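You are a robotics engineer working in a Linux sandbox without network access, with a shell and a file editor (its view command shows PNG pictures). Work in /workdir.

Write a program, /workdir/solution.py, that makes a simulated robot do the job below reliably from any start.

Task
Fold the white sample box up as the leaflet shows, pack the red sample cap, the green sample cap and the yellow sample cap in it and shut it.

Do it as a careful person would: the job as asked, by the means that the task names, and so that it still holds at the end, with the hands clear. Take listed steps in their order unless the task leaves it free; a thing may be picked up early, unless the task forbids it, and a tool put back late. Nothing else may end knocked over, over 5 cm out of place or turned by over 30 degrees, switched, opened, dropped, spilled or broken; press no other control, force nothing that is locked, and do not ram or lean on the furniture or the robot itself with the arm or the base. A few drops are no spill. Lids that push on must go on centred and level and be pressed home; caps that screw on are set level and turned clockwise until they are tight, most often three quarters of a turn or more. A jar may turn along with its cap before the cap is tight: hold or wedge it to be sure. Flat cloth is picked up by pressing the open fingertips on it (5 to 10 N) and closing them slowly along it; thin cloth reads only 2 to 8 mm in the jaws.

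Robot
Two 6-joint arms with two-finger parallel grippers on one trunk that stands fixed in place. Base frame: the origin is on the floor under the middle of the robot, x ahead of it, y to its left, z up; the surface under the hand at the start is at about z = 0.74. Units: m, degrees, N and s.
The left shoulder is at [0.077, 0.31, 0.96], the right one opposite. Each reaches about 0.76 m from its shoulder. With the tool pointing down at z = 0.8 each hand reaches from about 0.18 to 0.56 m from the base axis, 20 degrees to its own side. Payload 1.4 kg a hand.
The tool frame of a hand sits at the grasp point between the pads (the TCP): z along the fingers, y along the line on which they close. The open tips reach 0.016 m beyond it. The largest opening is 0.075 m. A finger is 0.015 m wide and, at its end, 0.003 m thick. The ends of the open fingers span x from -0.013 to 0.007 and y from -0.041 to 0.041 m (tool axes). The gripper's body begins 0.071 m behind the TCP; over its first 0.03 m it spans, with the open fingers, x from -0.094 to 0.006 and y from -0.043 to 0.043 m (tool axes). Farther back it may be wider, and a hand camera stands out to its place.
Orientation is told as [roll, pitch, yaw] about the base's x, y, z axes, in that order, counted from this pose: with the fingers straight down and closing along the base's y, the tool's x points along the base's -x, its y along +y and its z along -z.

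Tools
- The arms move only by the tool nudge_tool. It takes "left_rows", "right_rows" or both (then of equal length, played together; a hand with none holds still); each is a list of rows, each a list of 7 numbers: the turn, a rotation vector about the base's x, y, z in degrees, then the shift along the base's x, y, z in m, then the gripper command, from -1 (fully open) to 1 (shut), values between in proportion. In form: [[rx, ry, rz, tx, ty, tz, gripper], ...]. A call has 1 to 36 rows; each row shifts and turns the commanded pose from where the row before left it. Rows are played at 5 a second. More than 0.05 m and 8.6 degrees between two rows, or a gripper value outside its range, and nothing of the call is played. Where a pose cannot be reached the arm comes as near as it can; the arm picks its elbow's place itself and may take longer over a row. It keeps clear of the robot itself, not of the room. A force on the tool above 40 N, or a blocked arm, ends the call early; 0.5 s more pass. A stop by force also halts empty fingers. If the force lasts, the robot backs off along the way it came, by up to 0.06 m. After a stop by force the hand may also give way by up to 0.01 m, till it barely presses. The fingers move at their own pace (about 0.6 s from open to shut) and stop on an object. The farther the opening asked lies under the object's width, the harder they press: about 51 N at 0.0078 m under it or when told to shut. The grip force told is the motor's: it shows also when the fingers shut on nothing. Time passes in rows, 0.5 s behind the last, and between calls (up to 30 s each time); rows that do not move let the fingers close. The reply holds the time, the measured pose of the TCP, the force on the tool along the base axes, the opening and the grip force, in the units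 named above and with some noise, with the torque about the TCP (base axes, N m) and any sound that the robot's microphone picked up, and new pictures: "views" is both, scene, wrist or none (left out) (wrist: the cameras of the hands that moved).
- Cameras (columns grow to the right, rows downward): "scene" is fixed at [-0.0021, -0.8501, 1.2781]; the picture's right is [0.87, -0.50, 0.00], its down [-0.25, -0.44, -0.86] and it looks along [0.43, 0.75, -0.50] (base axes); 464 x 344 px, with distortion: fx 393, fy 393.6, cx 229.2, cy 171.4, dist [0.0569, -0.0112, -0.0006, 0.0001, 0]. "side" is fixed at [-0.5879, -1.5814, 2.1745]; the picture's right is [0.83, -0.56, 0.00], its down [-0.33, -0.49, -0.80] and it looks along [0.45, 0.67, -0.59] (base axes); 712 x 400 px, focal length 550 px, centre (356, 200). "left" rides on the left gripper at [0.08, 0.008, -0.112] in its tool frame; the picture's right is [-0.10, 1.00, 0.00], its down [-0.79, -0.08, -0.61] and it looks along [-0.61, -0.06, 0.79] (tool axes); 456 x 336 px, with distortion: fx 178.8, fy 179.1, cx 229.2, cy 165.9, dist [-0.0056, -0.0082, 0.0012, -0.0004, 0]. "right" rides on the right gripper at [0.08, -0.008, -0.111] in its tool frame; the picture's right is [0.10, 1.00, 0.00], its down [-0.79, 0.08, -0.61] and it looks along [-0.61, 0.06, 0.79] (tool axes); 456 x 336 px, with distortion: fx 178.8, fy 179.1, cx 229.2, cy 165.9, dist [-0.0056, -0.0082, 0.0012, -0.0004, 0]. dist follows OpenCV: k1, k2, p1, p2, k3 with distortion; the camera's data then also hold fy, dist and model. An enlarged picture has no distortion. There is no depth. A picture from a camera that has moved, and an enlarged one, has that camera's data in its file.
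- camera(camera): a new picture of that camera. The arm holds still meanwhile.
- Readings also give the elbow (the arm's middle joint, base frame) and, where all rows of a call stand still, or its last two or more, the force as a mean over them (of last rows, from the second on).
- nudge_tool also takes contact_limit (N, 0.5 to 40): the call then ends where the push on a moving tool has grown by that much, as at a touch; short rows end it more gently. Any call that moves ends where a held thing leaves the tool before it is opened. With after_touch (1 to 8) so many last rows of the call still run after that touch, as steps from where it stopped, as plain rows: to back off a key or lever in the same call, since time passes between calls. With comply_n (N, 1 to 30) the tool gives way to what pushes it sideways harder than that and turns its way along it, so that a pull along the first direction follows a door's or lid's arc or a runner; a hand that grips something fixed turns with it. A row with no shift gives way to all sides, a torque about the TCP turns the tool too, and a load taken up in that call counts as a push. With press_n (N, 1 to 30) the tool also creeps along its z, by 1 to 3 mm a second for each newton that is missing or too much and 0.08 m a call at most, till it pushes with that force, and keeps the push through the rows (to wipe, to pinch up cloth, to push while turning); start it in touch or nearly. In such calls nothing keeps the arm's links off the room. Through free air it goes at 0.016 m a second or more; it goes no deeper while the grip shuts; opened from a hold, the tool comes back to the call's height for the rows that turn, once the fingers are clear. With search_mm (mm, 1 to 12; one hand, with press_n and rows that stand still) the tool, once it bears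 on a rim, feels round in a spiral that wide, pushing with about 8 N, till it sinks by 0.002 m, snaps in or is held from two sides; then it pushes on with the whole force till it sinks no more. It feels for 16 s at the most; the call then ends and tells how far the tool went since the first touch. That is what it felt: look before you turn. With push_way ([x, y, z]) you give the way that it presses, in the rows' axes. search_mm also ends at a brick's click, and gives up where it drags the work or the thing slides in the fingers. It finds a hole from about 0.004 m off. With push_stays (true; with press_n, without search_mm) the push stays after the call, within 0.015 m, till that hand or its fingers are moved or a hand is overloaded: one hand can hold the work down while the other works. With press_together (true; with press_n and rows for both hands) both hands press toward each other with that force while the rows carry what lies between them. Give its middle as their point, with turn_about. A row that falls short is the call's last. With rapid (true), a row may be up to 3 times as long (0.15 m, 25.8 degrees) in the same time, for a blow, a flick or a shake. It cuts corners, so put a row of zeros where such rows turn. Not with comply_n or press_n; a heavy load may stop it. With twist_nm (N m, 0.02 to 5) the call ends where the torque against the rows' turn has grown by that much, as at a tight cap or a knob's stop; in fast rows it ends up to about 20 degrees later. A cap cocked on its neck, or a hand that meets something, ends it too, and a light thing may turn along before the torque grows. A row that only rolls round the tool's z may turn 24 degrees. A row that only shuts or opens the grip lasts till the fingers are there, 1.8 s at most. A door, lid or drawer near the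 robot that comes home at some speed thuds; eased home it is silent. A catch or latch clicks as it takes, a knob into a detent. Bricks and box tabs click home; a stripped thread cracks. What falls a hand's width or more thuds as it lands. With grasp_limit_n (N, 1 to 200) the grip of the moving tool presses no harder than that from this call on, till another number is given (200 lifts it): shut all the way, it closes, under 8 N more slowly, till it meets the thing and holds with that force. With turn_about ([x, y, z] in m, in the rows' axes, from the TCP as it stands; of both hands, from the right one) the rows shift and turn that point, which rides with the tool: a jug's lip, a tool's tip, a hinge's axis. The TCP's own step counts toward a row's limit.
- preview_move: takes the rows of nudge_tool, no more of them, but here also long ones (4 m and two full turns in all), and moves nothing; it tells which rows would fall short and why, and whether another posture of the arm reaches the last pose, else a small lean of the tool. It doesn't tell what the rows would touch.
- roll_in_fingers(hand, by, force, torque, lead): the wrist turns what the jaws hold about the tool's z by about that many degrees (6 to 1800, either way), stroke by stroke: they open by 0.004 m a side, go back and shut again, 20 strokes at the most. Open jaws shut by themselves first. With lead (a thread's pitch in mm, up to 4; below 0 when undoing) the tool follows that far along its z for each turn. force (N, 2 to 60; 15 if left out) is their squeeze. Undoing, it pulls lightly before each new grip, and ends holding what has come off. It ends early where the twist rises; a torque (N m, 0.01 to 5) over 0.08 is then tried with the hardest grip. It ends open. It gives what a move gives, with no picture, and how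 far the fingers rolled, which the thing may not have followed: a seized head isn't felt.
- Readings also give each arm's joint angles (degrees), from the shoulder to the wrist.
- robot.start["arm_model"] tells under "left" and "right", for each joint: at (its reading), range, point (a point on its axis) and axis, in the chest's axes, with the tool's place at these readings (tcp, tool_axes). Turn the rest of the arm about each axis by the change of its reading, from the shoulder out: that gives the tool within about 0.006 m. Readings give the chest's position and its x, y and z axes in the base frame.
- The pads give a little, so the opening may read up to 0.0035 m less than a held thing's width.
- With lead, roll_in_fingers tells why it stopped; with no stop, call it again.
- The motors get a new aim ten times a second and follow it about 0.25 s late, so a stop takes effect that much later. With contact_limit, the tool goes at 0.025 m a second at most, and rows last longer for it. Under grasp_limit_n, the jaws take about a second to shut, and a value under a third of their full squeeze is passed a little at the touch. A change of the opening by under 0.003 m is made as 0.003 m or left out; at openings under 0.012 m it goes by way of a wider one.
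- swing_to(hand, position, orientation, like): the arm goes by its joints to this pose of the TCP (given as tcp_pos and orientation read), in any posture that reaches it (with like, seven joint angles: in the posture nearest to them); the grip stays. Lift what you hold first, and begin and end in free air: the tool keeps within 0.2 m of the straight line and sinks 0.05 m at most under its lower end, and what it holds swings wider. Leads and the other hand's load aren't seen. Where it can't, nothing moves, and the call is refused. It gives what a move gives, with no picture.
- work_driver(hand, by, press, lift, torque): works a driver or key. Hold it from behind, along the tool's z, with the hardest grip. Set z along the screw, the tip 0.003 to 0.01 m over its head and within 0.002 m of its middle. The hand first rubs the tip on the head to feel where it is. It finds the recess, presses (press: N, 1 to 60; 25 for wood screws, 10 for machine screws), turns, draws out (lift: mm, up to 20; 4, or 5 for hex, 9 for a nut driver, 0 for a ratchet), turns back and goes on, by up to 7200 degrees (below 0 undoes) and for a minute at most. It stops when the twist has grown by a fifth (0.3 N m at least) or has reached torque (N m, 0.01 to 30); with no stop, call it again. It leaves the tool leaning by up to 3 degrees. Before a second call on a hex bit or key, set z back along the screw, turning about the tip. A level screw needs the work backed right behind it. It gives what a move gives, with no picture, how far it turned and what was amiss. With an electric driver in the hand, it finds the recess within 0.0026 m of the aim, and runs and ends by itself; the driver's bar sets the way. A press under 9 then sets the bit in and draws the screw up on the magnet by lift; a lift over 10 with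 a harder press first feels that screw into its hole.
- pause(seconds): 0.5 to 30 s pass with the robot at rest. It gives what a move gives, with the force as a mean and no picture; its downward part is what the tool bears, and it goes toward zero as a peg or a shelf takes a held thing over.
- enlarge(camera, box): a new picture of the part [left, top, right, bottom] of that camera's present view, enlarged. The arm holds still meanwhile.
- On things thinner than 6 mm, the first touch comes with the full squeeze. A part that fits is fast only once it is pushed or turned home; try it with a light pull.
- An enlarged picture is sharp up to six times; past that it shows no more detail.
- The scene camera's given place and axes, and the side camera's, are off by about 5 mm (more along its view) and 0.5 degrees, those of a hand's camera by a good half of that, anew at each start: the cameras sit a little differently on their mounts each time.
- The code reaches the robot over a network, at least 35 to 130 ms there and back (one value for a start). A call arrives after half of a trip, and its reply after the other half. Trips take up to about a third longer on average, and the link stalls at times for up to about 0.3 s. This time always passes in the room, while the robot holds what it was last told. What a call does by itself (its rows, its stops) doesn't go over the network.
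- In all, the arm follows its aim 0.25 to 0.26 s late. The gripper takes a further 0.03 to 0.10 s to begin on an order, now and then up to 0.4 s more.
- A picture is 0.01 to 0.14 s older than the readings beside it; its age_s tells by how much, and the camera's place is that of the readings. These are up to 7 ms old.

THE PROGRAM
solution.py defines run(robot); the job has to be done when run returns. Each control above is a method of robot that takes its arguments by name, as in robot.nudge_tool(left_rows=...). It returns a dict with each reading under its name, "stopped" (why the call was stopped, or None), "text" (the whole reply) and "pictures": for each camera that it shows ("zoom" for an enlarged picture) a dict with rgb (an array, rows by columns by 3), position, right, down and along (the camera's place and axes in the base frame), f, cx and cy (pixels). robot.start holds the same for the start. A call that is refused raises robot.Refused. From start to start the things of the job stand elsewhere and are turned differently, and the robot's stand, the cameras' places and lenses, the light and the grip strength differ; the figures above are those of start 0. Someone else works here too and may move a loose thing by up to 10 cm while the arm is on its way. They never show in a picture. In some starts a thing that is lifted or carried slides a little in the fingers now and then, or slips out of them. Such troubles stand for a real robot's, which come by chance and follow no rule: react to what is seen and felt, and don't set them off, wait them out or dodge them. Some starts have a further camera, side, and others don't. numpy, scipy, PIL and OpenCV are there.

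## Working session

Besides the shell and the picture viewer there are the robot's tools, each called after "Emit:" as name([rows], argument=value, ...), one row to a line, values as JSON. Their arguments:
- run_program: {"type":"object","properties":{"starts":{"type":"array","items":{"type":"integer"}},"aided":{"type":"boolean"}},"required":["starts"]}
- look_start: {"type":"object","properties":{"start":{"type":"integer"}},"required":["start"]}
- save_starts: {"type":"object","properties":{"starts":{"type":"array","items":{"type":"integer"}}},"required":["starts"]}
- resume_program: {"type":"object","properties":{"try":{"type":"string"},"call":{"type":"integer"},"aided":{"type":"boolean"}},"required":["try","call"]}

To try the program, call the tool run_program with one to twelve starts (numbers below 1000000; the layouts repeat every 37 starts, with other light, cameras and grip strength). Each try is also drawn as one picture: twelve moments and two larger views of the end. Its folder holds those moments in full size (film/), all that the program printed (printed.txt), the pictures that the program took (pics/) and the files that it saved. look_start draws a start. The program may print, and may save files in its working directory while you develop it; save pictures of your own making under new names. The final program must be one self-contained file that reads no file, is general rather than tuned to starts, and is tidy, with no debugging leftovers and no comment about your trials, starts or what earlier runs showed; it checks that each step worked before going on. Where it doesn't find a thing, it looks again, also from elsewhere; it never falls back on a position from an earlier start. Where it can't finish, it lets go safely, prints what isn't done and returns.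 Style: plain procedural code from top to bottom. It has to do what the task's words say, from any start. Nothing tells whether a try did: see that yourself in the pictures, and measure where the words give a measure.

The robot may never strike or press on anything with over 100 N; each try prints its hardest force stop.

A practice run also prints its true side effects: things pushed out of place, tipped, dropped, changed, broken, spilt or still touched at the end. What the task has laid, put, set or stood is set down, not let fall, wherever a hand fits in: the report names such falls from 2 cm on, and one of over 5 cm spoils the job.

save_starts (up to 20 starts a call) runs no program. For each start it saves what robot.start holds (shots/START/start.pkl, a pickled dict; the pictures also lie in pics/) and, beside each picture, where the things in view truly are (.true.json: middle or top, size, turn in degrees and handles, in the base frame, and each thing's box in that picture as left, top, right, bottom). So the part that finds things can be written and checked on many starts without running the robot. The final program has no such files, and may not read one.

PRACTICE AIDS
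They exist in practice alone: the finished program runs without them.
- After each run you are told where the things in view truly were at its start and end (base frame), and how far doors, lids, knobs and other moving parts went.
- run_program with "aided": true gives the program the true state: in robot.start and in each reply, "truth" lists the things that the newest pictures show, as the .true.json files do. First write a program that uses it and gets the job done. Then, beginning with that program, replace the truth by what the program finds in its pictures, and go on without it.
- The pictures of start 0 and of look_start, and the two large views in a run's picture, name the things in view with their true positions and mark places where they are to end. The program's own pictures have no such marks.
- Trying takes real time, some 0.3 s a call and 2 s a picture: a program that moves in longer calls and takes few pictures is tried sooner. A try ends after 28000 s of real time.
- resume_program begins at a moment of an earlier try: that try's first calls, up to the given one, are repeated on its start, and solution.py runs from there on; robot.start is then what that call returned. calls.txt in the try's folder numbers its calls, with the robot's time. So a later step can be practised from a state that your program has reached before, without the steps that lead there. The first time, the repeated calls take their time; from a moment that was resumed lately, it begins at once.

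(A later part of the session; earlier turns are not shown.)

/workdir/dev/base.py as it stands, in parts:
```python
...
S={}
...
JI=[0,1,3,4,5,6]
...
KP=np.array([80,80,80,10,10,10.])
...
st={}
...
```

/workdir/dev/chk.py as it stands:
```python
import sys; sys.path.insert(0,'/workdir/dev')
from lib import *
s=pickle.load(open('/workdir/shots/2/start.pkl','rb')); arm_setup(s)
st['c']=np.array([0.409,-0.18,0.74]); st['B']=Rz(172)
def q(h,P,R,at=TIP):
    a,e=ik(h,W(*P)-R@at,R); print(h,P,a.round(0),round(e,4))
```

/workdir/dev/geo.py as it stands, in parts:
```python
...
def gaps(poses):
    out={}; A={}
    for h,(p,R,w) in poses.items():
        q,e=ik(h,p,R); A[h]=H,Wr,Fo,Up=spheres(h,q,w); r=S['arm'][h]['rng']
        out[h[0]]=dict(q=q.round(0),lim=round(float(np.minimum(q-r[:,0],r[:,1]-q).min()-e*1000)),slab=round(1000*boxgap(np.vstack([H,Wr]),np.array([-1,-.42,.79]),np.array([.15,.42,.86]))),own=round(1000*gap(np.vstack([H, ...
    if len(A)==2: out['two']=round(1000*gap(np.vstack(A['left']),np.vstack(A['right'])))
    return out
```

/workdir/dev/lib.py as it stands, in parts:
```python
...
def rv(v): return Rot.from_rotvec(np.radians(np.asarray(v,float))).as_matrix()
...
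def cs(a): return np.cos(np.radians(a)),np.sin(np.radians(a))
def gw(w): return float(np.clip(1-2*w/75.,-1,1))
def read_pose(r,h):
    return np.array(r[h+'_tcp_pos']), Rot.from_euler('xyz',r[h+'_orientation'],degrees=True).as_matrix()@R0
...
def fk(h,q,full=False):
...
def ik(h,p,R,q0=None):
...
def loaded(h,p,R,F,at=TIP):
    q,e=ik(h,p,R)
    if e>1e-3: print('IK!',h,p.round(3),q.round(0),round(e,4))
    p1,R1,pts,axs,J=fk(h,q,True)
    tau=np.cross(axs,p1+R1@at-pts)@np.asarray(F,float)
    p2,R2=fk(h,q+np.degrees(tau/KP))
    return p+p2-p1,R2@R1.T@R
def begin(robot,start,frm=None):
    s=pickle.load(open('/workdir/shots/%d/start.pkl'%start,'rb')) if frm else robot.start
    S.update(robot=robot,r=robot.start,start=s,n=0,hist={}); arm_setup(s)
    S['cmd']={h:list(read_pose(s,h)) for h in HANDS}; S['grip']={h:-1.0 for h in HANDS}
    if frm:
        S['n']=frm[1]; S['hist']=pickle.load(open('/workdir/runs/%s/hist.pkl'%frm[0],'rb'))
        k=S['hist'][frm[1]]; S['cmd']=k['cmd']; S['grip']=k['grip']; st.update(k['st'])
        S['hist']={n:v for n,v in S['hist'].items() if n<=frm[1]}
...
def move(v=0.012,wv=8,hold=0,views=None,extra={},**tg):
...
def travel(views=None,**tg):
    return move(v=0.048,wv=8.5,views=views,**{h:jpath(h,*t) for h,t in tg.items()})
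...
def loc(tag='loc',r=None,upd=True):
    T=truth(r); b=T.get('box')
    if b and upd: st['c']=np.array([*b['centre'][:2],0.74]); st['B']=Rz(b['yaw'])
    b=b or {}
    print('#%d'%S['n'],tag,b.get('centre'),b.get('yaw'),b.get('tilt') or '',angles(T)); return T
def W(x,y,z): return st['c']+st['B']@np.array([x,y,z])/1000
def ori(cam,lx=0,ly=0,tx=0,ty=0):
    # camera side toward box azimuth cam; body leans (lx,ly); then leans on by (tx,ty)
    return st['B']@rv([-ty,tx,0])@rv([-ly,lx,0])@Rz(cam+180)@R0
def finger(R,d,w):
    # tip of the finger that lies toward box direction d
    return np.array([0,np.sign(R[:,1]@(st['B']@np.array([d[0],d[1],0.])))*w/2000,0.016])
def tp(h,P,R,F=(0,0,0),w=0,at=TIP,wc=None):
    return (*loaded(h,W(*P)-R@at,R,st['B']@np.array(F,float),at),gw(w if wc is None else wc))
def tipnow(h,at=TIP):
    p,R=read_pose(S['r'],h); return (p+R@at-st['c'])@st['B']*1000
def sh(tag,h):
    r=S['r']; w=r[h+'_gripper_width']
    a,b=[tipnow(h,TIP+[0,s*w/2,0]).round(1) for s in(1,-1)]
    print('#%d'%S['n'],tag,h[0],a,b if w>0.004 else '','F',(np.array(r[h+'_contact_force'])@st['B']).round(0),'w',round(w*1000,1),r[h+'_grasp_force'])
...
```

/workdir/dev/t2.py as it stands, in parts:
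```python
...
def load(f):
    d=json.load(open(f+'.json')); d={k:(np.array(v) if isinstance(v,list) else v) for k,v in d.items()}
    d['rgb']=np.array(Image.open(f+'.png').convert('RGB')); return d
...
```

```bash
cd /workdir; python3 - <<'E'
exec(open('/workdir/dev/chk.py').read()); exec(open('/workdir/dev/geo.py').read())
R=ori(0,8,-27); p0=tp('left',(12,-30,3),R)
for F in ((0,0,-22),(0,0,-26),(4,0,-26),(0,5,-22),(0,8,-22)):
    p,Q,g=tp('left',(12,-30,3),R,F); print(F,((p-p0[0])@st['B']*1000).round(0),np.degrees(Rot.from_matrix(Q@R.T).magnitude()).round(1),(ik('left',p,Q)[0]-ik('left',*p0[:2])[0]).round(1))
for run,ns,h in (('022_start2',(4,5,6),'right'),('022_start2',(13,15),'left'),('024_start2',(9,),'right')):
  Hh=pickle.load(open('/workdir/runs/%s/hist.pkl'%run,'rb'))
  for n in ns:
    r=Hh[n]['r']; p,R=read_pose(r,h); c=Hh[n]['cmd'][h]; qm=np.array(r[h+'_joint angles'])[JI]; dq=ik(h,*c)[0]-qm
    J=fk(h,qm,True)[4]; w=np.linalg.solve(J.T,KP*np.radians(dq))
    print(run,n,((c[0]-p)*1000).round(0),dq.round(1),w.round(2),r[h+'_contact_force'],r[h+'_ft_torque'])
E
cat runs/024_start2/calls.txt | head -8
```

```text
(0, 0, -22) [  63.  -80. -104.] 22.8 [-0.   8.5  4.7  8.1  9.1 -2.5]
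(0, 0, -26) [  76.  -96. -118.] 26.9 [-0.  10.   5.6  9.5 10.8 -3. ]
(4, 0, -26) [ 107.  -99. -117.] 31.2 [ 1.1 10.5  6.3 13.8  7.9 -2.9]
(0, 5, -22) [ 58. -49. -96.] 16.9 [ 1.4  8.   4.   4.   5.8 -1.4]
(0, 8, -22) [ 56. -31. -90.] 13.5 [ 2.3  7.7  3.6  1.6  3.8 -0.7]
022_start2 4 [-78. -21. -23.] [ 0.5  5.5  4.1  5.8 -2.2  1.5] [ -2.47   2.93 -33.12  -0.37   0.02  -0.1 ] [5.7, -0.7, 24.2] [0.05, 0.81, 0.03]
022_start2 5 [-69. -20. -21.] [ 0.2  5.3  3.6  5.  -1.7  0.9] [ -0.36   1.09 -31.62  -0.17   0.5   -0.  ] [-0.7, -0.1, 24.0] [-0.12, -0.52, 0.04]
022_start2 6 [ 36.  -4. -48.] [ -0.5   5.    0.6 -14.1   3.1  -3.1] [  8.26  -1.14 -26.62   0.22   2.36   0.3 ] [-3.0, -0.4, 20.2] [0.04, -0.38, 0.12]
022_start2 13 [-46.  76. -96.] [ 0.1  8.2  4.2  5.6  8.8 -2.3] [  1.91  -1.93 -22.23   0.43   0.43  -0.24] [0.9, 0.4, 22.4] [-0.13, 0.08, 0.0]
022_start2 15 [-46.  76. -96.] [ 0.1  8.1  4.3  5.6  9.  -2.3] [  0.37  -0.64 -21.99   0.16   0.08  -0.05] [0.7, 0.1, 21.8] [-0.11, 0.09, -0.03]
024_start2 9 [71.  7. 23.] [ -1.2   0.3  -2.1 -12.3   5.5  -3.5] [ 12.72  -2.16 -10.12   0.09   0.1    0.15] [-10.1, 1.1, 9.1] [0.06, 0.56, 0.03]
1 3.4 s nudge_tool
2 6.1 s nudge_tool
3 7.4 s nudge_tool
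4 9.4 s nudge_tool
5 13.7 s nudge_tool
6 14.6 s nudge_tool
7 15.8 s nudge_tool
8 17.3 s nudge_tool
```

```bash
cd /workdir; cat > dev/ops.py <<'E'
UP=np.array([0,0,1.])
def hold(h,P,R,N=20,side=(0,0)):
    up=tp(h,(P[0],P[1],P[2]+75),R)
    travel(**{h:up})
    move(**{h:[tp(h,(P[0],P[1],P[2]+8),R)]},v=0.025)
    st['hold'+h]=(P,R)
    move(**{h:[tp(h,P,R,(0,0,-2))]},v=0.004,hold=1); press(h,N,side)
def press(h,N,side=(0,0)):
    P,R=st['hold'+h]
    move(**{h:[tp(h,P,R,(*side,-N))]},v=0.025,hold=1); sh('hold',h)
def unhold(h,up=90):
    P,R=st['hold'+h]
    move(**{h:[tp(h,P,R),tp(h,(P[0],P[1],up),R)]},v=0.025)
def pinch(h,C,d,L,R,top=30,N=24,Q=16):
    C=np.array([*C,0.]); d=np.array([*d,0.]); B=st['B']
    def pose(x,z,a,w,F=0,wc=None,f=0):
        Rr=B@rv(a*np.cross(d,UP))@B.T@R; at=finger(R,-d,w)
        p=W(*(C+x*d+z*UP))-Rr@at
        return (*loaded(h,p,Rr,[0,0,-F],at*[1,1-2*f,1]),gw(w if wc is None else wc))
    w0=min(75,L+26); x=L+6-w0; a=-2.5
    travel(**{h:pose(x,70,a,w0)})
    move(**{h:[pose(x,10,a,w0)]},v=0.025)
    move(**{h:[pose(x,3,a,w0,2,f=.5)]},v=0.003,hold=1)
    move(**{h:[pose(x,3,a,w0,N,f=.3)]},v=0.02,hold=1); sh('down',h)
    move(**{h:[pose(x,3,a,w0,N,0,f=.3)]},hold=7,extra=dict(grasp_limit_n=Q)); sh('close',h)
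    w=S['r'][h+'_gripper_width']*1000; x=(tipnow(h,finger(R,-d,w))-C)@d
    move(**{h:[pose(x,3,a,w-max(a,0)*0.1,N,0) for a in np.linspace(-1,top,9)]},wv=5,v=0.03,hold=1); sh('lift',h)
    ok=S['r'][h+'_grasp_force']>3
    move(**{h:[pose(x,3,top,w,6,75)]},v=0.04,hold=1)
    move(**{h:[pose(x-8,12,top,w,0,75),pose(x-8,30,10,75)]},v=0.02)
    return ok
def plow(h,C,d,L,R,th0,end=165,r=40,Fp=4.5):
    C=np.array([*C,0.]); d=np.array([*d,0.])
    at=finger(R,d,75)
    def pose(x,z,F=(0,0,0)): return tp(h,C+x*d+z*UP,R,F,75,at)
    c,s=cs(th0); z0=3; buy=L*s-z0
    move(**{h:[pose(L*c+10,L*s+14),pose(L*c+8,z0+1)]},v=0.012)
    move(**{h:[pose(L*c+3*s,z0,-6*d)]},v=0.012,hold=1); sh('pre',h)
    P=[]
    for th in np.linspace(th0,end,22)[1:]:
        c,s=cs(th); n=-s*d+c*UP; e=c*d+s*UP
        if th<=90: x=L*c+3*s; z=L*s-np.interp(th,[th0,90],[buy,L-r])+3*(1-c)
        else: x=r*c+3*s; z=3+r*s-3*c
        P.append(pose(x,z,Fp*n*min(1,(th-th0)/20)-e*np.interp(th,[30,75],[6,0])))
    move(**{h:P[:10]},v=0.02,hold=1); sh('half',h)
    move(**{h:P[10:]},v=0.02,hold=1); sh('plow',h); loc('over',upd=False)
    move(**{h:[pose(r*cs(a)[0]+3,3+r*cs(a)[1]+3) for a in np.linspace(end-15,90,5)]+[pose(15,r+5),pose(20,80)]},v=0.02); loc('back')
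E
cat > dev/e9.py <<'E'
def run(robot):
    begin(robot,2); loc(r=robot.start)
    pinch('right',(86.4,45),(1,0),51.6,ori(90)); T=loc('pinched')
    RB=ori(90,0,20,5,0)
    move(right=[tp('right',(110,45,35),RB,w=75)])
    hold('left',(12,-45,3),ori(0,14,-20),18,(2,2))
    plow('right',(86.4,45),(1,0),51.6,RB,T['right side']['now'])
E
cat dev/lib.py dev/ops.py dev/e9.py > solution.py;python3 - <<'E'
exec(open('/workdir/dev/chk.py').read()); exec(open('/workdir/dev/geo.py').read())
for R in (ori(0,14,-20),ori(0,8,-20),ori(40,14,-20),ori(-40,14,-20)):
  p0=tp('left',(12,-45,3),R); p,Q,g=tp('left',(12,-45,3),R,(2,2,-18)); print(((p-p0[0])*1000).round(0),gaps(dict(left=(p0[0],p0[1],0),right=(*tp('right',(10,45,15),ori(90,0,20,5,0))[:2],75))))
E
```

```text
[-62.  61. -80.] {'l': {'q': array([47., 61., 67., 29., 83., 40.]), 'lim': 57, 'slab': 122, 'own': 180}, 'r': {'q': array([ 11.,  25., 126.,  18.,  73., -71.]), 'lim': 47, 'slab': 174, 'own': 163}, 'two': 19}
[-52.  53. -79.] {'l': {'q': array([45., 67., 55., 40., 79., 39.]), 'lim': 48, 'slab': 134, 'own': 180}, 'r': {'q': array([ 11.,  25., 126.,  18.,  73., -71.]), 'lim': 47, 'slab': 174, 'own': 163}, 'two': 18}
[-69.  70. -86.] {'l': {'q': array([45., 57., 77., 22., 83., 78.]), 'lim': 40, 'slab': 132, 'own': 180}, 'r': {'q': array([ 11.,  25., 126.,  18.,  73., -71.]), 'lim': 47, 'slab': 174, 'own': 163}, 'two': 27}
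[-63.  55. -77.] {'l': {'q': array([50., 62., 62., 32., 85.,  3.]), 'lim': 56, 'slab': 152, 'own': 180}, 'r': {'q': array([ 11.,  25., 126.,  18.,  73., -71.]), 'lim': 47, 'slab': 174, 'own': 163}, 'two': -16}
```

Emit:
run_program(starts=[2], aided=true)

```text
start 2: the program ran to its end; ended at 41 s after 21 calls; force stops 0; side effects: sample carton is still touched; picture: runs/025_start2/film.png
truly, at the start (base frame, m): white sample box middle [0.409, -0.18, 0.741], turned 172.0 degrees; red sample cap middle [0.278, 0.177, 0.753], turned 145.0 degrees; white sample box inside top [0.409, -0.182, 0.743], turned 172.0 degrees; green sample cap middle [0.496, 0.147, 0.753], turned 28.0 degrees; yellow sample cap middle [0.381, 0.129, 0.753], turned 1.0 degrees; white sample box right side middle [0.298, -0.164, 0.741], turned to 0.0 degrees (shut 90.0, open 0.0); white sample box right front ear middle [0.315, -0.048, 0.741], turned to -0.0 degrees (shut 90.0, open 0.0); white sample box front wall middle [0.426, -0.064, 0.741], turned to -0.0 degrees (shut 90.0, open 0.0); white sample box right back ear middle [0.282, -0.28, 0.741], turned to 0.0 degrees (shut 90.0, open 0.0); purple paste jar middle [0.235, 0.345, 0.759], turned -90.0 degrees; white sample box inner wall middle [0.434, -0.007, 0.741], turned to 0.0 degrees (shut 90.0, open 0.0); white sample box wall top middle [0.43, -0.035, 0.741], turned to -0.0 degrees (shut 90.0, open 0.0); white sample box back wall middle [0.393, -0.296, 0.741], turned to -0.0 degrees (shut 90.0, open 0.0); white sample box left side middle [0.52, -0.196, 0.741], turned to 0.0 degrees (shut 90.0, open 0.0); teal box middle [0.42, 0.43, 0.767], turned -90.0 degrees; white sample box left front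 ear middle [0.537, -0.08, 0.741], turned to -0.0 degrees (shut 90.0, open 0.0)
truly, at the end (base frame, m): white sample box middle [0.412, -0.181, 0.741], turned 173.0 degrees; red sample cap middle [0.278, 0.177, 0.753], turned 145.0 degrees; white sample box inside top [0.411, -0.182, 0.743], turned 173.0 degrees; green sample cap middle [0.496, 0.147, 0.753], turned 28.0 degrees; yellow sample cap middle [0.381, 0.129, 0.753], turned 1.0 degrees; white sample box front wall middle [0.426, -0.064, 0.742], turned to 0.0 degrees (shut 90.0, open 0.0); white sample box right side middle [0.319, -0.169, 0.766], turned to 73.7 degrees (shut 90.0, open 0.0); white sample box wall top middle [0.429, -0.036, 0.742], turned to -0.0 degrees (shut 90.0, open 0.0); white sample box right front ear middle [0.332, -0.053, 0.766], turned to -2.8 degrees (shut 90.0, open 0.0); white sample box right back ear middle [0.303, -0.285, 0.766], turned to -2.8 degrees (shut 90.0, open 0.0); white sample box inner wall middle [0.433, -0.007, 0.742], turned to -0.0 degrees (shut 90.0, open 0.0); white sample box back wall middle [0.397, -0.297, 0.741], turned to 0.0 degrees (shut 90.0, open 0.0); white sample box left side middle [0.523, -0.194, 0.742], turned to 0.0 degrees (shut 90.0, open 0.0); white sample box left front ear middle [0.537, -0.078, 0.742], turned to 0.0 degrees (shut 90.0, open 0.0); white sample box right lid wing middle [0.282, -0.399, 0.742], turned to 0.0 degrees (shut 90.0, open 0.0); white sample box lid middle [0.384, -0.408, 0.741], turned to -0.0 degrees (shut 90.0, open 0.0)
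truly, parts that move: white sample box right side turns from 90 (shut) to 0 (open) degrees: 0 at the start, 0 to 142.3 on the way, 73.7 at the end; white sample box right front ear turns from 90 (shut) to 0 (open) degrees: -0 at the start, -15.8 to -0 on the way, -2.8 at the end; white sample box front wall turns from 90 (shut) to 0 (open) degrees: -0 at the start, -0 to -0 on the way, 0 at the end; white sample box right back ear turns from 90 (shut) to 0 (open) degrees: 0 at the start, -15.8 to 0 on the way, -2.8 at the end; white sample box inner wall turns from 90 (shut) to 0 (open) degrees: 0 at the start, 0 to 0 on the way, -0 at the end; white sample box wall top turns from 90 (shut) to 0 (open) degrees: -0 at the start, -0 to -0 on the way, -0 at the end; white sample box back wall turns from 90 (shut) to 0 (open) degrees: -0 at the start, -0 to 0.1 on the way, 0 at the end; white sample box left side turns from 90 (shut) to 0 (open) degrees: 0 at the start, 0 to 0 on the way, 0 at the end
#0 loc [0.409, -0.18, 0.741] 172.0  
#4 down r [146.9  44.3   0.4] [72.  44.4  2.9] F [ 3. -1. 25.] w 74.9 0.1
#5 close r [139.9  44.4   0.3] [74.4 44.4  2.8] F [ 1.  0. 25.] w 65.5 15.0
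#6 lift r [127.   44.4  32.7] [76.4 44.2  3.7] F [ 2.  0. 23.] w 58.3 8.1
#9 pinched [0.41, -0.18, 0.742] 172.0  rs=15
#14 hold l [ 17.4 -49.    1.5]  F [-1. -3. 19.] w 0.0 41.4
#16 pre r [133.5  44.4   3.4] [59.  44.5 11.3] F [ 6. -0.  1.] w 74.9 0.6
#17 half r [88.  46.4 42.5] [13.6 46.1 50.8] F [ 5.  0. -2.] w 74.9 0.4
#18 plow r [52.6 45.4 27.2] [-22.1  45.9  32.8] F [ 2.  2. 12.] w 74.9 0.1
#19 over [0.412, -0.181, 0.741] 173.0  rs=142 rfe=-16 rbe=-16
#21 back [0.412, -0.181, 0.741] 173.0  rs=74 rfe=-3 rbe=-3
```

```bash
cd /workdir; ls; ls dev; cat dev/lib.py; cat dev/ops.py; cat dev/e9.py
```

```text
dev
pics
runs
shots
solution.py
start0
base.py
body.pkl
chk.py
e1.py
e2.py
e3.py
e4.py
e5.py
e6.py
e7.py
e8.py
e9.py
fitkp.py
geo.py
kin.py
lib.py
mont.py
ops.py
t1.py
t2.py
t3.py
t4.py
import numpy as np, cv2, pickle, time, json, os
from scipy.spatial.transform import Rotation as Rot
R0=np.diag([-1.,1,-1]); HANDS=('left','right'); S={}; st={}
TIP=np.array([0,0,0.016]); KP=np.array([80,80,80,10,10,10.]); JI=[0,1,3,4,5,6]
def rv(v): return Rot.from_rotvec(np.radians(np.asarray(v,float))).as_matrix()
def Rz(a): return rv([0,0,a])
def Rx(a): return rv([a,0,0])
def Ry(a): return rv([0,a,0])
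def cs(a): return np.cos(np.radians(a)),np.sin(np.radians(a))
def gw(w): return float(np.clip(1-2*w/75.,-1,1))
def read_pose(r,h):
    return np.array(r[h+'_tcp_pos']), Rot.from_euler('xyz',r[h+'_orientation'],degrees=True).as_matrix()@R0
def arm_setup(start):
    S['arm']={}
    for h in HANDS:
        m=start['arm_model'][h]; c=np.array(start['chest position']); A=np.array(start['chest axes']).T
        ax=np.array(m['axis'])[JI]@A.T; ax/=np.linalg.norm(ax,axis=1)[:,None]
        U,_,V=np.linalg.svd(A@np.array(m['tool_axes']).T)
        S['arm'][h]=dict(at=np.array(m['at'])[JI],rng=np.array(m['range'])[JI],pt=np.array(m['point'])[JI]@A.T+c,ax=ax,tcp=A@m['tcp']+c,R=U@V)
def rodr(a,t):
    K=np.array([[0,-a[2],a[1]],[a[2],0,-a[0]],[-a[1],a[0],0]]); return np.eye(3)+np.sin(t)*K+(1-np.cos(t))*K@K
def fk(h,q,full=False):
    m=S['arm'][h]; R=np.eye(3); t=np.zeros(3); pts=[]; axs=[]
    for i in range(6):
        pts.append(R@m['pt'][i]+t); axs.append(R@m['ax'][i])
        Q=rodr(m['ax'][i],np.radians(q[i]-m['at'][i]))
        t=t+R@(m['pt'][i]-Q@m['pt'][i]); R=R@Q
    p=R@m['tcp']+t; Rt=R@m['R']
    if not full: return p,Rt
    pts=np.array(pts); axs=np.array(axs)
    return p,Rt,pts,axs,np.vstack([np.cross(axs,p-pts).T,axs.T])
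def ik(h,p,R,q0=None):
    m=S['arm'][h]
    if q0 is None:
        a=np.degrees(np.arctan2(p[1]-m['pt'][0][1],p[0]-m['pt'][0][0]))*m['ax'][0][2]
        q0=[a,45,85,40,90,0]
    q=np.array(q0,float)
    for it in range(60):
        pc,Rc,_,_,J=fk(h,q,True)
        e=np.r_[p-pc,0.2*Rot.from_matrix(R@Rc.T).as_rotvec()]
        if np.linalg.norm(e)<2e-5: break
        J=J*np.array([1,1,1,.2,.2,.2])[:,None]
        dq=np.degrees(np.linalg.solve(J.T@J+1e-5*np.eye(6),J.T@e))
        q=np.clip(q+dq*min(1,20/np.abs(dq).max()),m['rng'][:,0],m['rng'][:,1])
    return q,np.linalg.norm(e)
def loaded(h,p,R,F,at=TIP):
    q,e=ik(h,p,R)
    if e>1e-3: print('IK!',h,p.round(3),q.round(0),round(e,4))
    p1,R1,pts,axs,J=fk(h,q,True)
    tau=np.cross(axs,p1+R1@at-pts)@np.asarray(F,float)
    p2,R2=fk(h,q+np.degrees(tau/KP))
    return p+p2-p1,R2@R1.T@R
def begin(robot,start,frm=None):
    s=pickle.load(open('/workdir/shots/%d/start.pkl'%start,'rb')) if frm else robot.start
    S.update(robot=robot,r=robot.start,start=s,n=0,hist={}); arm_setup(s)
    S['cmd']={h:list(read_pose(s,h)) for h in HANDS}; S['grip']={h:-1.0 for h in HANDS}
    if frm:
        S['n']=frm[1]; S['hist']=pickle.load(open('/workdir/runs/%s/hist.pkl'%frm[0],'rb'))
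        k=S['hist'][frm[1]]; S['cmd']=k['cmd']; S['grip']=k['grip']; st.update(k['st'])
        S['hist']={n:v for n,v in S['hist'].items() if n<=frm[1]}
def call(name,**kw):
    r=getattr(S['robot'],name)(**kw); S['n']+=1
    if 'left_tcp_pos' in r: S['r']=r
    if r.get('stopped'):
        print('STOP',r['stopped'])
        if 'measured one' in r['stopped']:
            for h in HANDS:
                if h+'_rows' in kw: S['cmd'][h]=list(read_pose(r,h))
    for k in r:
        if 'reach' in k: print('REACH',S['n'],k[:60],str(r[k])[:80])
    S['hist'][S['n']]=pickle.loads(pickle.dumps(dict(cmd=S['cmd'],grip=S['grip'],st=st,r={k:v for k,v in r.items() if k not in('pictures','text','truth')})))
    pickle.dump(S['hist'],open('hist.pkl','wb'))
    return r
def mkrows(h,poses,v,wv):
    rows=[]; p0,Ra=S['cmd'][h]; out=[]
    for p,R,g in poses:
        w=np.degrees(Rot.from_matrix(R@Ra.T).as_rotvec())
        n=max(1,int(np.ceil(np.linalg.norm(p-p0)/v-1e-6)),int(np.ceil(np.linalg.norm(w)/wv-1e-6)))
        for i in range(1,n+1):
            rows.append([float(x) for x in (*(w/n),*((p-p0)/n),g)]); out.append((p0+(p-p0)*i/n,rv(w*i/n)@Ra,g))
        p0,Ra=p,R
    return rows,out
def move(v=0.012,wv=8,hold=0,views=None,extra={},**tg):
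    RR={h:mkrows(h,P,v,wv) for h,P in tg.items()}; n=max(len(x[0]) for x in RR.values())+hold
    for h,(rows,out) in RR.items():
        k=n-len(rows); rows+=[[0,0,0,0,0,0,out[-1][2]]]*k; out+=[out[-1]]*k
    for i in range(0,n,36):
        kw={h+'_rows':RR[h][0][i:i+36] for h in RR}
        if views and i+36>=n: kw['views']=views
        for h in RR:
            p,R,g=RR[h][1][min(n,i+36)-1]; S['cmd'][h]=[p,R]; S['grip'][h]=g
        r=call('nudge_tool',**kw,**extra)
        if r['stopped']: break
    return r
def jpath(h,p,R,g,frm=None):
    frm=frm or S['cmd'][h]
    q0,_=ik(h,*frm[:2]); q1,e=ik(h,p,R)
    n=max(1,int(np.abs(q1-q0).max()/7)+1,int(np.linalg.norm(p-frm[0])/0.035)+1)
    return [(*fk(h,q0+(q1-q0)*i/n),g) for i in range(1,n)]+[(p,R,g)]
def travel(views=None,**tg):
    return move(v=0.048,wv=8.5,views=views,**{h:jpath(h,*t) for h,t in tg.items()})
def project(pic,P):
    d=np.asarray(P,float)-pic['position']
    x=d@pic['right']/(d@pic['along']); y=d@pic['down']/(d@pic['along'])
    if pic.get('dist') is not None:
        k1,k2,p1,p2,k3=pic['dist']; r2=x*x+y*y; k=1+k1*r2+k2*r2*r2+k3*r2**3
        x,y=x*k+2*p1*x*y+p2*(r2+2*x*x),y*k+p1*(r2+2*y*y)+2*p2*x*y
    return np.stack([pic['f']*x+pic['cx'],pic.get('fy',pic['f'])*y+pic['cy']],-1)
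def zoom(P=None,rad=0.16,cam='scene'):
    P=W(0,0,30) if P is None else W(*P)
    pic=S['start']['pictures'][cam]
    u=project(pic,P); k=rad*pic['f']/((np.asarray(P)-pic['position'])@pic['along'])
    H,Wd=pic['rgb'].shape[:2]
    box=[max(0,u[0]-k*1.33),max(0,u[1]-k),min(Wd,u[0]+k*1.33),min(H,u[1]+k)]
    return call('enlarge',camera=cam,box=[int(b) for b in box])
def truth(r=None):
    if r is None: r=zoom()
    L=r['truth'] if isinstance(r['truth'],list) else r['truth']['things']
    return {t['name'].replace('white sample box','box').replace('box ',''):t for t in L}
def angles(T): return ' '.join('%s=%.0f'%(''.join(w[0] for w in k.split()),t['now']) for k,t in T.items() if 'now' in t and abs(t['now'])>0.9)
def loc(tag='loc',r=None,upd=True):
    T=truth(r); b=T.get('box')
    if b and upd: st['c']=np.array([*b['centre'][:2],0.74]); st['B']=Rz(b['yaw'])
    b=b or {}
    print('#%d'%S['n'],tag,b.get('centre'),b.get('yaw'),b.get('tilt') or '',angles(T)); return T
def W(x,y,z): return st['c']+st['B']@np.array([x,y,z])/1000
def ori(cam,lx=0,ly=0,tx=0,ty=0):
    # camera side toward box azimuth cam; body leans (lx,ly); then leans on by (tx,ty)
    return st['B']@rv([-ty,tx,0])@rv([-ly,lx,0])@Rz(cam+180)@R0
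def finger(R,d,w):
    # tip of the finger that lies toward box direction d
    return np.array([0,np.sign(R[:,1]@(st['B']@np.array([d[0],d[1],0.])))*w/2000,0.016])
def tp(h,P,R,F=(0,0,0),w=0,at=TIP,wc=None):
    return (*loaded(h,W(*P)-R@at,R,st['B']@np.array(F,float),at),gw(w if wc is None else wc))
def tipnow(h,at=TIP):
    p,R=read_pose(S['r'],h); return (p+R@at-st['c'])@st['B']*1000
def sh(tag,h):
    r=S['r']; w=r[h+'_gripper_width']
    a,b=[tipnow(h,TIP+[0,s*w/2,0]).round(1) for s in(1,-1)]
    print('#%d'%S['n'],tag,h[0],a,b if w>0.004 else '','F',(np.array(r[h+'_contact_force'])@st['B']).round(0),'w',round(w*1000,1),r[h+'_grasp_force'])
np.set_printoptions(suppress=True,linewidth=200)
UP=np.array([0,0,1.])
def hold(h,P,R,N=20,side=(0,0)):
    up=tp(h,(P[0],P[1],P[2]+75),R)
    travel(**{h:up})
    move(**{h:[tp(h,(P[0],P[1],P[2]+8),R)]},v=0.025)
    st['hold'+h]=(P,R)
    move(**{h:[tp(h,P,R,(0,0,-2))]},v=0.004,hold=1); press(h,N,side)
def press(h,N,side=(0,0)):
    P,R=st['hold'+h]
    move(**{h:[tp(h,P,R,(*side,-N))]},v=0.025,hold=1); sh('hold',h)
def unhold(h,up=90):
    P,R=st['hold'+h]
    move(**{h:[tp(h,P,R),tp(h,(P[0],P[1],up),R)]},v=0.025)
def pinch(h,C,d,L,R,top=30,N=24,Q=16):
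    C=np.array([*C,0.]); d=np.array([*d,0.]); B=st['B']
    def pose(x,z,a,w,F=0,wc=None,f=0):
        Rr=B@rv(a*np.cross(d,UP))@B.T@R; at=finger(R,-d,w)
        p=W(*(C+x*d+z*UP))-Rr@at
        return (*loaded(h,p,Rr,[0,0,-F],at*[1,1-2*f,1]),gw(w if wc is None else wc))
    w0=min(75,L+26); x=L+6-w0; a=-2.5
    travel(**{h:pose(x,70,a,w0)})
    move(**{h:[pose(x,10,a,w0)]},v=0.025)
    move(**{h:[pose(x,3,a,w0,2,f=.5)]},v=0.003,hold=1)
    move(**{h:[pose(x,3,a,w0,N,f=.3)]},v=0.02,hold=1); sh('down',h)
    move(**{h:[pose(x,3,a,w0,N,0,f=.3)]},hold=7,extra=dict(grasp_limit_n=Q)); sh('close',h)
    w=S['r'][h+'_gripper_width']*1000; x=(tipnow(h,finger(R,-d,w))-C)@d
    move(**{h:[pose(x,3,a,w-max(a,0)*0.1,N,0) for a in np.linspace(-1,top,9)]},wv=5,v=0.03,hold=1); sh('lift',h)
    ok=S['r'][h+'_grasp_force']>3
    move(**{h:[pose(x,3,top,w,6,75)]},v=0.04,hold=1)
    move(**{h:[pose(x-8,12,top,w,0,75),pose(x-8,30,10,75)]},v=0.02)
    return ok
def plow(h,C,d,L,R,th0,end=165,r=40,Fp=4.5):
    C=np.array([*C,0.]); d=np.array([*d,0.])
    at=finger(R,d,75)
    def pose(x,z,F=(0,0,0)): return tp(h,C+x*d+z*UP,R,F,75,at)
    c,s=cs(th0); z0=3; buy=L*s-z0
    move(**{h:[pose(L*c+10,L*s+14),pose(L*c+8,z0+1)]},v=0.012)
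    move(**{h:[pose(L*c+3*s,z0,-6*d)]},v=0.012,hold=1); sh('pre',h)
    P=[]
    for th in np.linspace(th0,end,22)[1:]:
        c,s=cs(th); n=-s*d+c*UP; e=c*d+s*UP
        if th<=90: x=L*c+3*s; z=L*s-np.interp(th,[th0,90],[buy,L-r])+3*(1-c)
        else: x=r*c+3*s; z=3+r*s-3*c
        P.append(pose(x,z,Fp*n*min(1,(th-th0)/20)-e*np.interp(th,[30,75],[6,0])))
    move(**{h:P[:10]},v=0.02,hold=1); sh('half',h)
    move(**{h:P[10:]},v=0.02,hold=1); sh('plow',h); loc('over',upd=False)
    move(**{h:[pose(r*cs(a)[0]+3,3+r*cs(a)[1]+3) for a in np.linspace(end-15,90,5)]+[pose(15,r+5),pose(20,80)]},v=0.02); loc('back')
def run(robot):
    begin(robot,2); loc(r=robot.start)
    pinch('right',(86.4,45),(1,0),51.6,ori(90)); T=loc('pinched')
    RB=ori(90,0,20,5,0)
    move(right=[tp('right',(110,45,35),RB,w=75)])
    hold('left',(12,-45,3),ori(0,14,-20),18,(2,2))
    plow('right',(86.4,45),(1,0),51.6,RB,T['right side']['now'])
```

```bash
cd /workdir; cat dev/geo.py; cat dev/chk.py; cat dev/mont.py; ls runs/025_start2 runs/025_start2/pics; cat runs/025_start2/printed.txt
```

```text
def chain(a,b,r,n): return [(*(np.array(a,float)+(np.array(b,float)-a)*t),r) for t in np.linspace(0,1,n)]
BODY=np.array([(x,y,-75,13) for x in(-84,-58,-32,-6) for y in(-31,0,31)]+chain((-44,0,-112),(-44,0,-175),29,4)+chain((0,0,-150),(60,0,-131),9,4)+[(90,0,-121,19)])/1000
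FINGER=np.array([(0,1.6,13,3),(0,2,4,4),(-10,2,4,4),(1,3,-9,5),(-22,3,-9,5),(1,6,-24,6),(-18,6,-24,6),(-36,6,-24,6),(-4,13,-50,11),(-30,13,-50,11),(-52,13,-48,11),(-72,13,-56,10),(-88,13,-60,8)])/1000
def spheres(h,q,w):
    p,R,pts,axs,J=fk(h,q,True)
    F=FINGER+[0,w/2000,0,0]; H=np.vstack([F,F*[1,-1,1,1],BODY]); H=np.c_[p+H[:,:3]@R.T,H[:,3]]
    out=(pts[4]-pts[5])@axs[4]; o=axs[4]*np.sign(out); c=pts[4]-o*abs(out)
    wrist=[(*(c+o*0.04),.036),(*(c+o*0.066),.036),(*c,.03),(*pts[3],.036),(*((pts[3]+c+o*0.07)/2),.028)]
    fore=chain(pts[2],pts[3],.033,8)[:-1]
    upper=chain(pts[1],pts[2],.036,8)+chain(pts[0]-[0,0,.05],pts[0],.04,3)
    return H,np.array(wrist),np.array(fore),np.array(upper)
def gap(A,B): return (np.linalg.norm(A[:,None,:3]-B[None,:,:3],axis=2)-A[:,None,3]-B[None,:,3]).min()
def boxgap(A,lo,hi): return (np.linalg.norm(np.maximum(np.maximum(lo-A[:,:3],A[:,:3]-hi),0),axis=1)-A[:,3]).min()
def gaps(poses):
    out={}; A={}
    for h,(p,R,w) in poses.items():
        q,e=ik(h,p,R); A[h]=H,Wr,Fo,Up=spheres(h,q,w); r=S['arm'][h]['rng']
        out[h[0]]=dict(q=q.round(0),lim=round(float(np.minimum(q-r[:,0],r[:,1]-q).min()-e*1000)),slab=round(1000*boxgap(np.vstack([H,Wr]),np.array([-1,-.42,.79]),np.array([.15,.42,.86]))),own=round(1000*gap(np.vstack([H,Wr]),Up)))
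    if len(A)==2: out['two']=round(1000*gap(np.vstack(A['left']),np.vstack(A['right'])))
    return out
import sys; sys.path.insert(0,'/workdir/dev')
from lib import *
s=pickle.load(open('/workdir/shots/2/start.pkl','rb')); arm_setup(s)
st['c']=np.array([0.409,-0.18,0.74]); st['B']=Rz(172)
def q(h,P,R,at=TIP):
    a,e=ik(h,W(*P)-R@at,R); print(h,P,a.round(0),round(e,4))
import sys
from PIL import Image,ImageDraw
def mont(fs,cols,out='/workdir/pics/m.png',sc=1.0):
    ims=[Image.open(f).convert('RGB') if isinstance(f,str) else Image.fromarray(f) for f in fs]
    w=int(max(i.width for i in ims)*sc); h=int(max(i.height for i in ims)*sc)
    W=Image.new('RGB',(w*cols,h*((len(ims)+cols-1)//cols)))
    for i,im in enumerate(ims):
        im=im.resize((int(im.width*sc),int(im.height*sc)),Image.LANCZOS)
        if isinstance(fs[i],str): ImageDraw.Draw(im).text((3,3),fs[i].split('/')[-1][:-4],fill=(255,255,0))
        W.paste(im,((i%cols)*w,(i//cols)*h))
    W.save(out)
if __name__=='__main__':
    mont(sys.argv[3:],int(sys.argv[1]),sc=float(sys.argv[2]))
runs/025_start2:
calls.txt
film
film.png
hist.pkl
pics
printed.txt
solution.py

runs/025_start2/pics:
000_left.json
000_left.png
000_right.json
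000_right.png
000_scene.json
000_scene.png
000_side.json
000_side.png
012_zoom.json
012_zoom.png
025_zoom.json
025_zoom.png
027_zoom.json
027_zoom.png
#0 loc [0.409, -0.18, 0.741] 172.0  
#4 down r [146.9  44.3   0.4] [72.  44.4  2.9] F [ 3. -1. 25.] w 74.9 0.1
#5 close r [139.9  44.4   0.3] [74.4 44.4  2.8] F [ 1.  0. 25.] w 65.5 15.0
#6 lift r [127.   44.4  32.7] [76.4 44.2  3.7] F [ 2.  0. 23.] w 58.3 8.1
#9 pinched [0.41, -0.18, 0.742] 172.0  rs=15
#14 hold l [ 17.4 -49.    1.5]  F [-1. -3. 19.] w 0.0 41.4
#16 pre r [133.5  44.4   3.4] [59.  44.5 11.3] F [ 6. -0.  1.] w 74.9 0.6
#17 half r [88.  46.4 42.5] [13.6 46.1 50.8] F [ 5.  0. -2.] w 74.9 0.4
#18 plow r [52.6 45.4 27.2] [-22.1  45.9  32.8] F [ 2.  2. 12.] w 74.9 0.1
#19 over [0.412, -0.181, 0.741] 173.0  rs=142 rfe=-16 rbe=-16
#21 back [0.412, -0.181, 0.741] 173.0  rs=74 rfe=-3 rbe=-3
```

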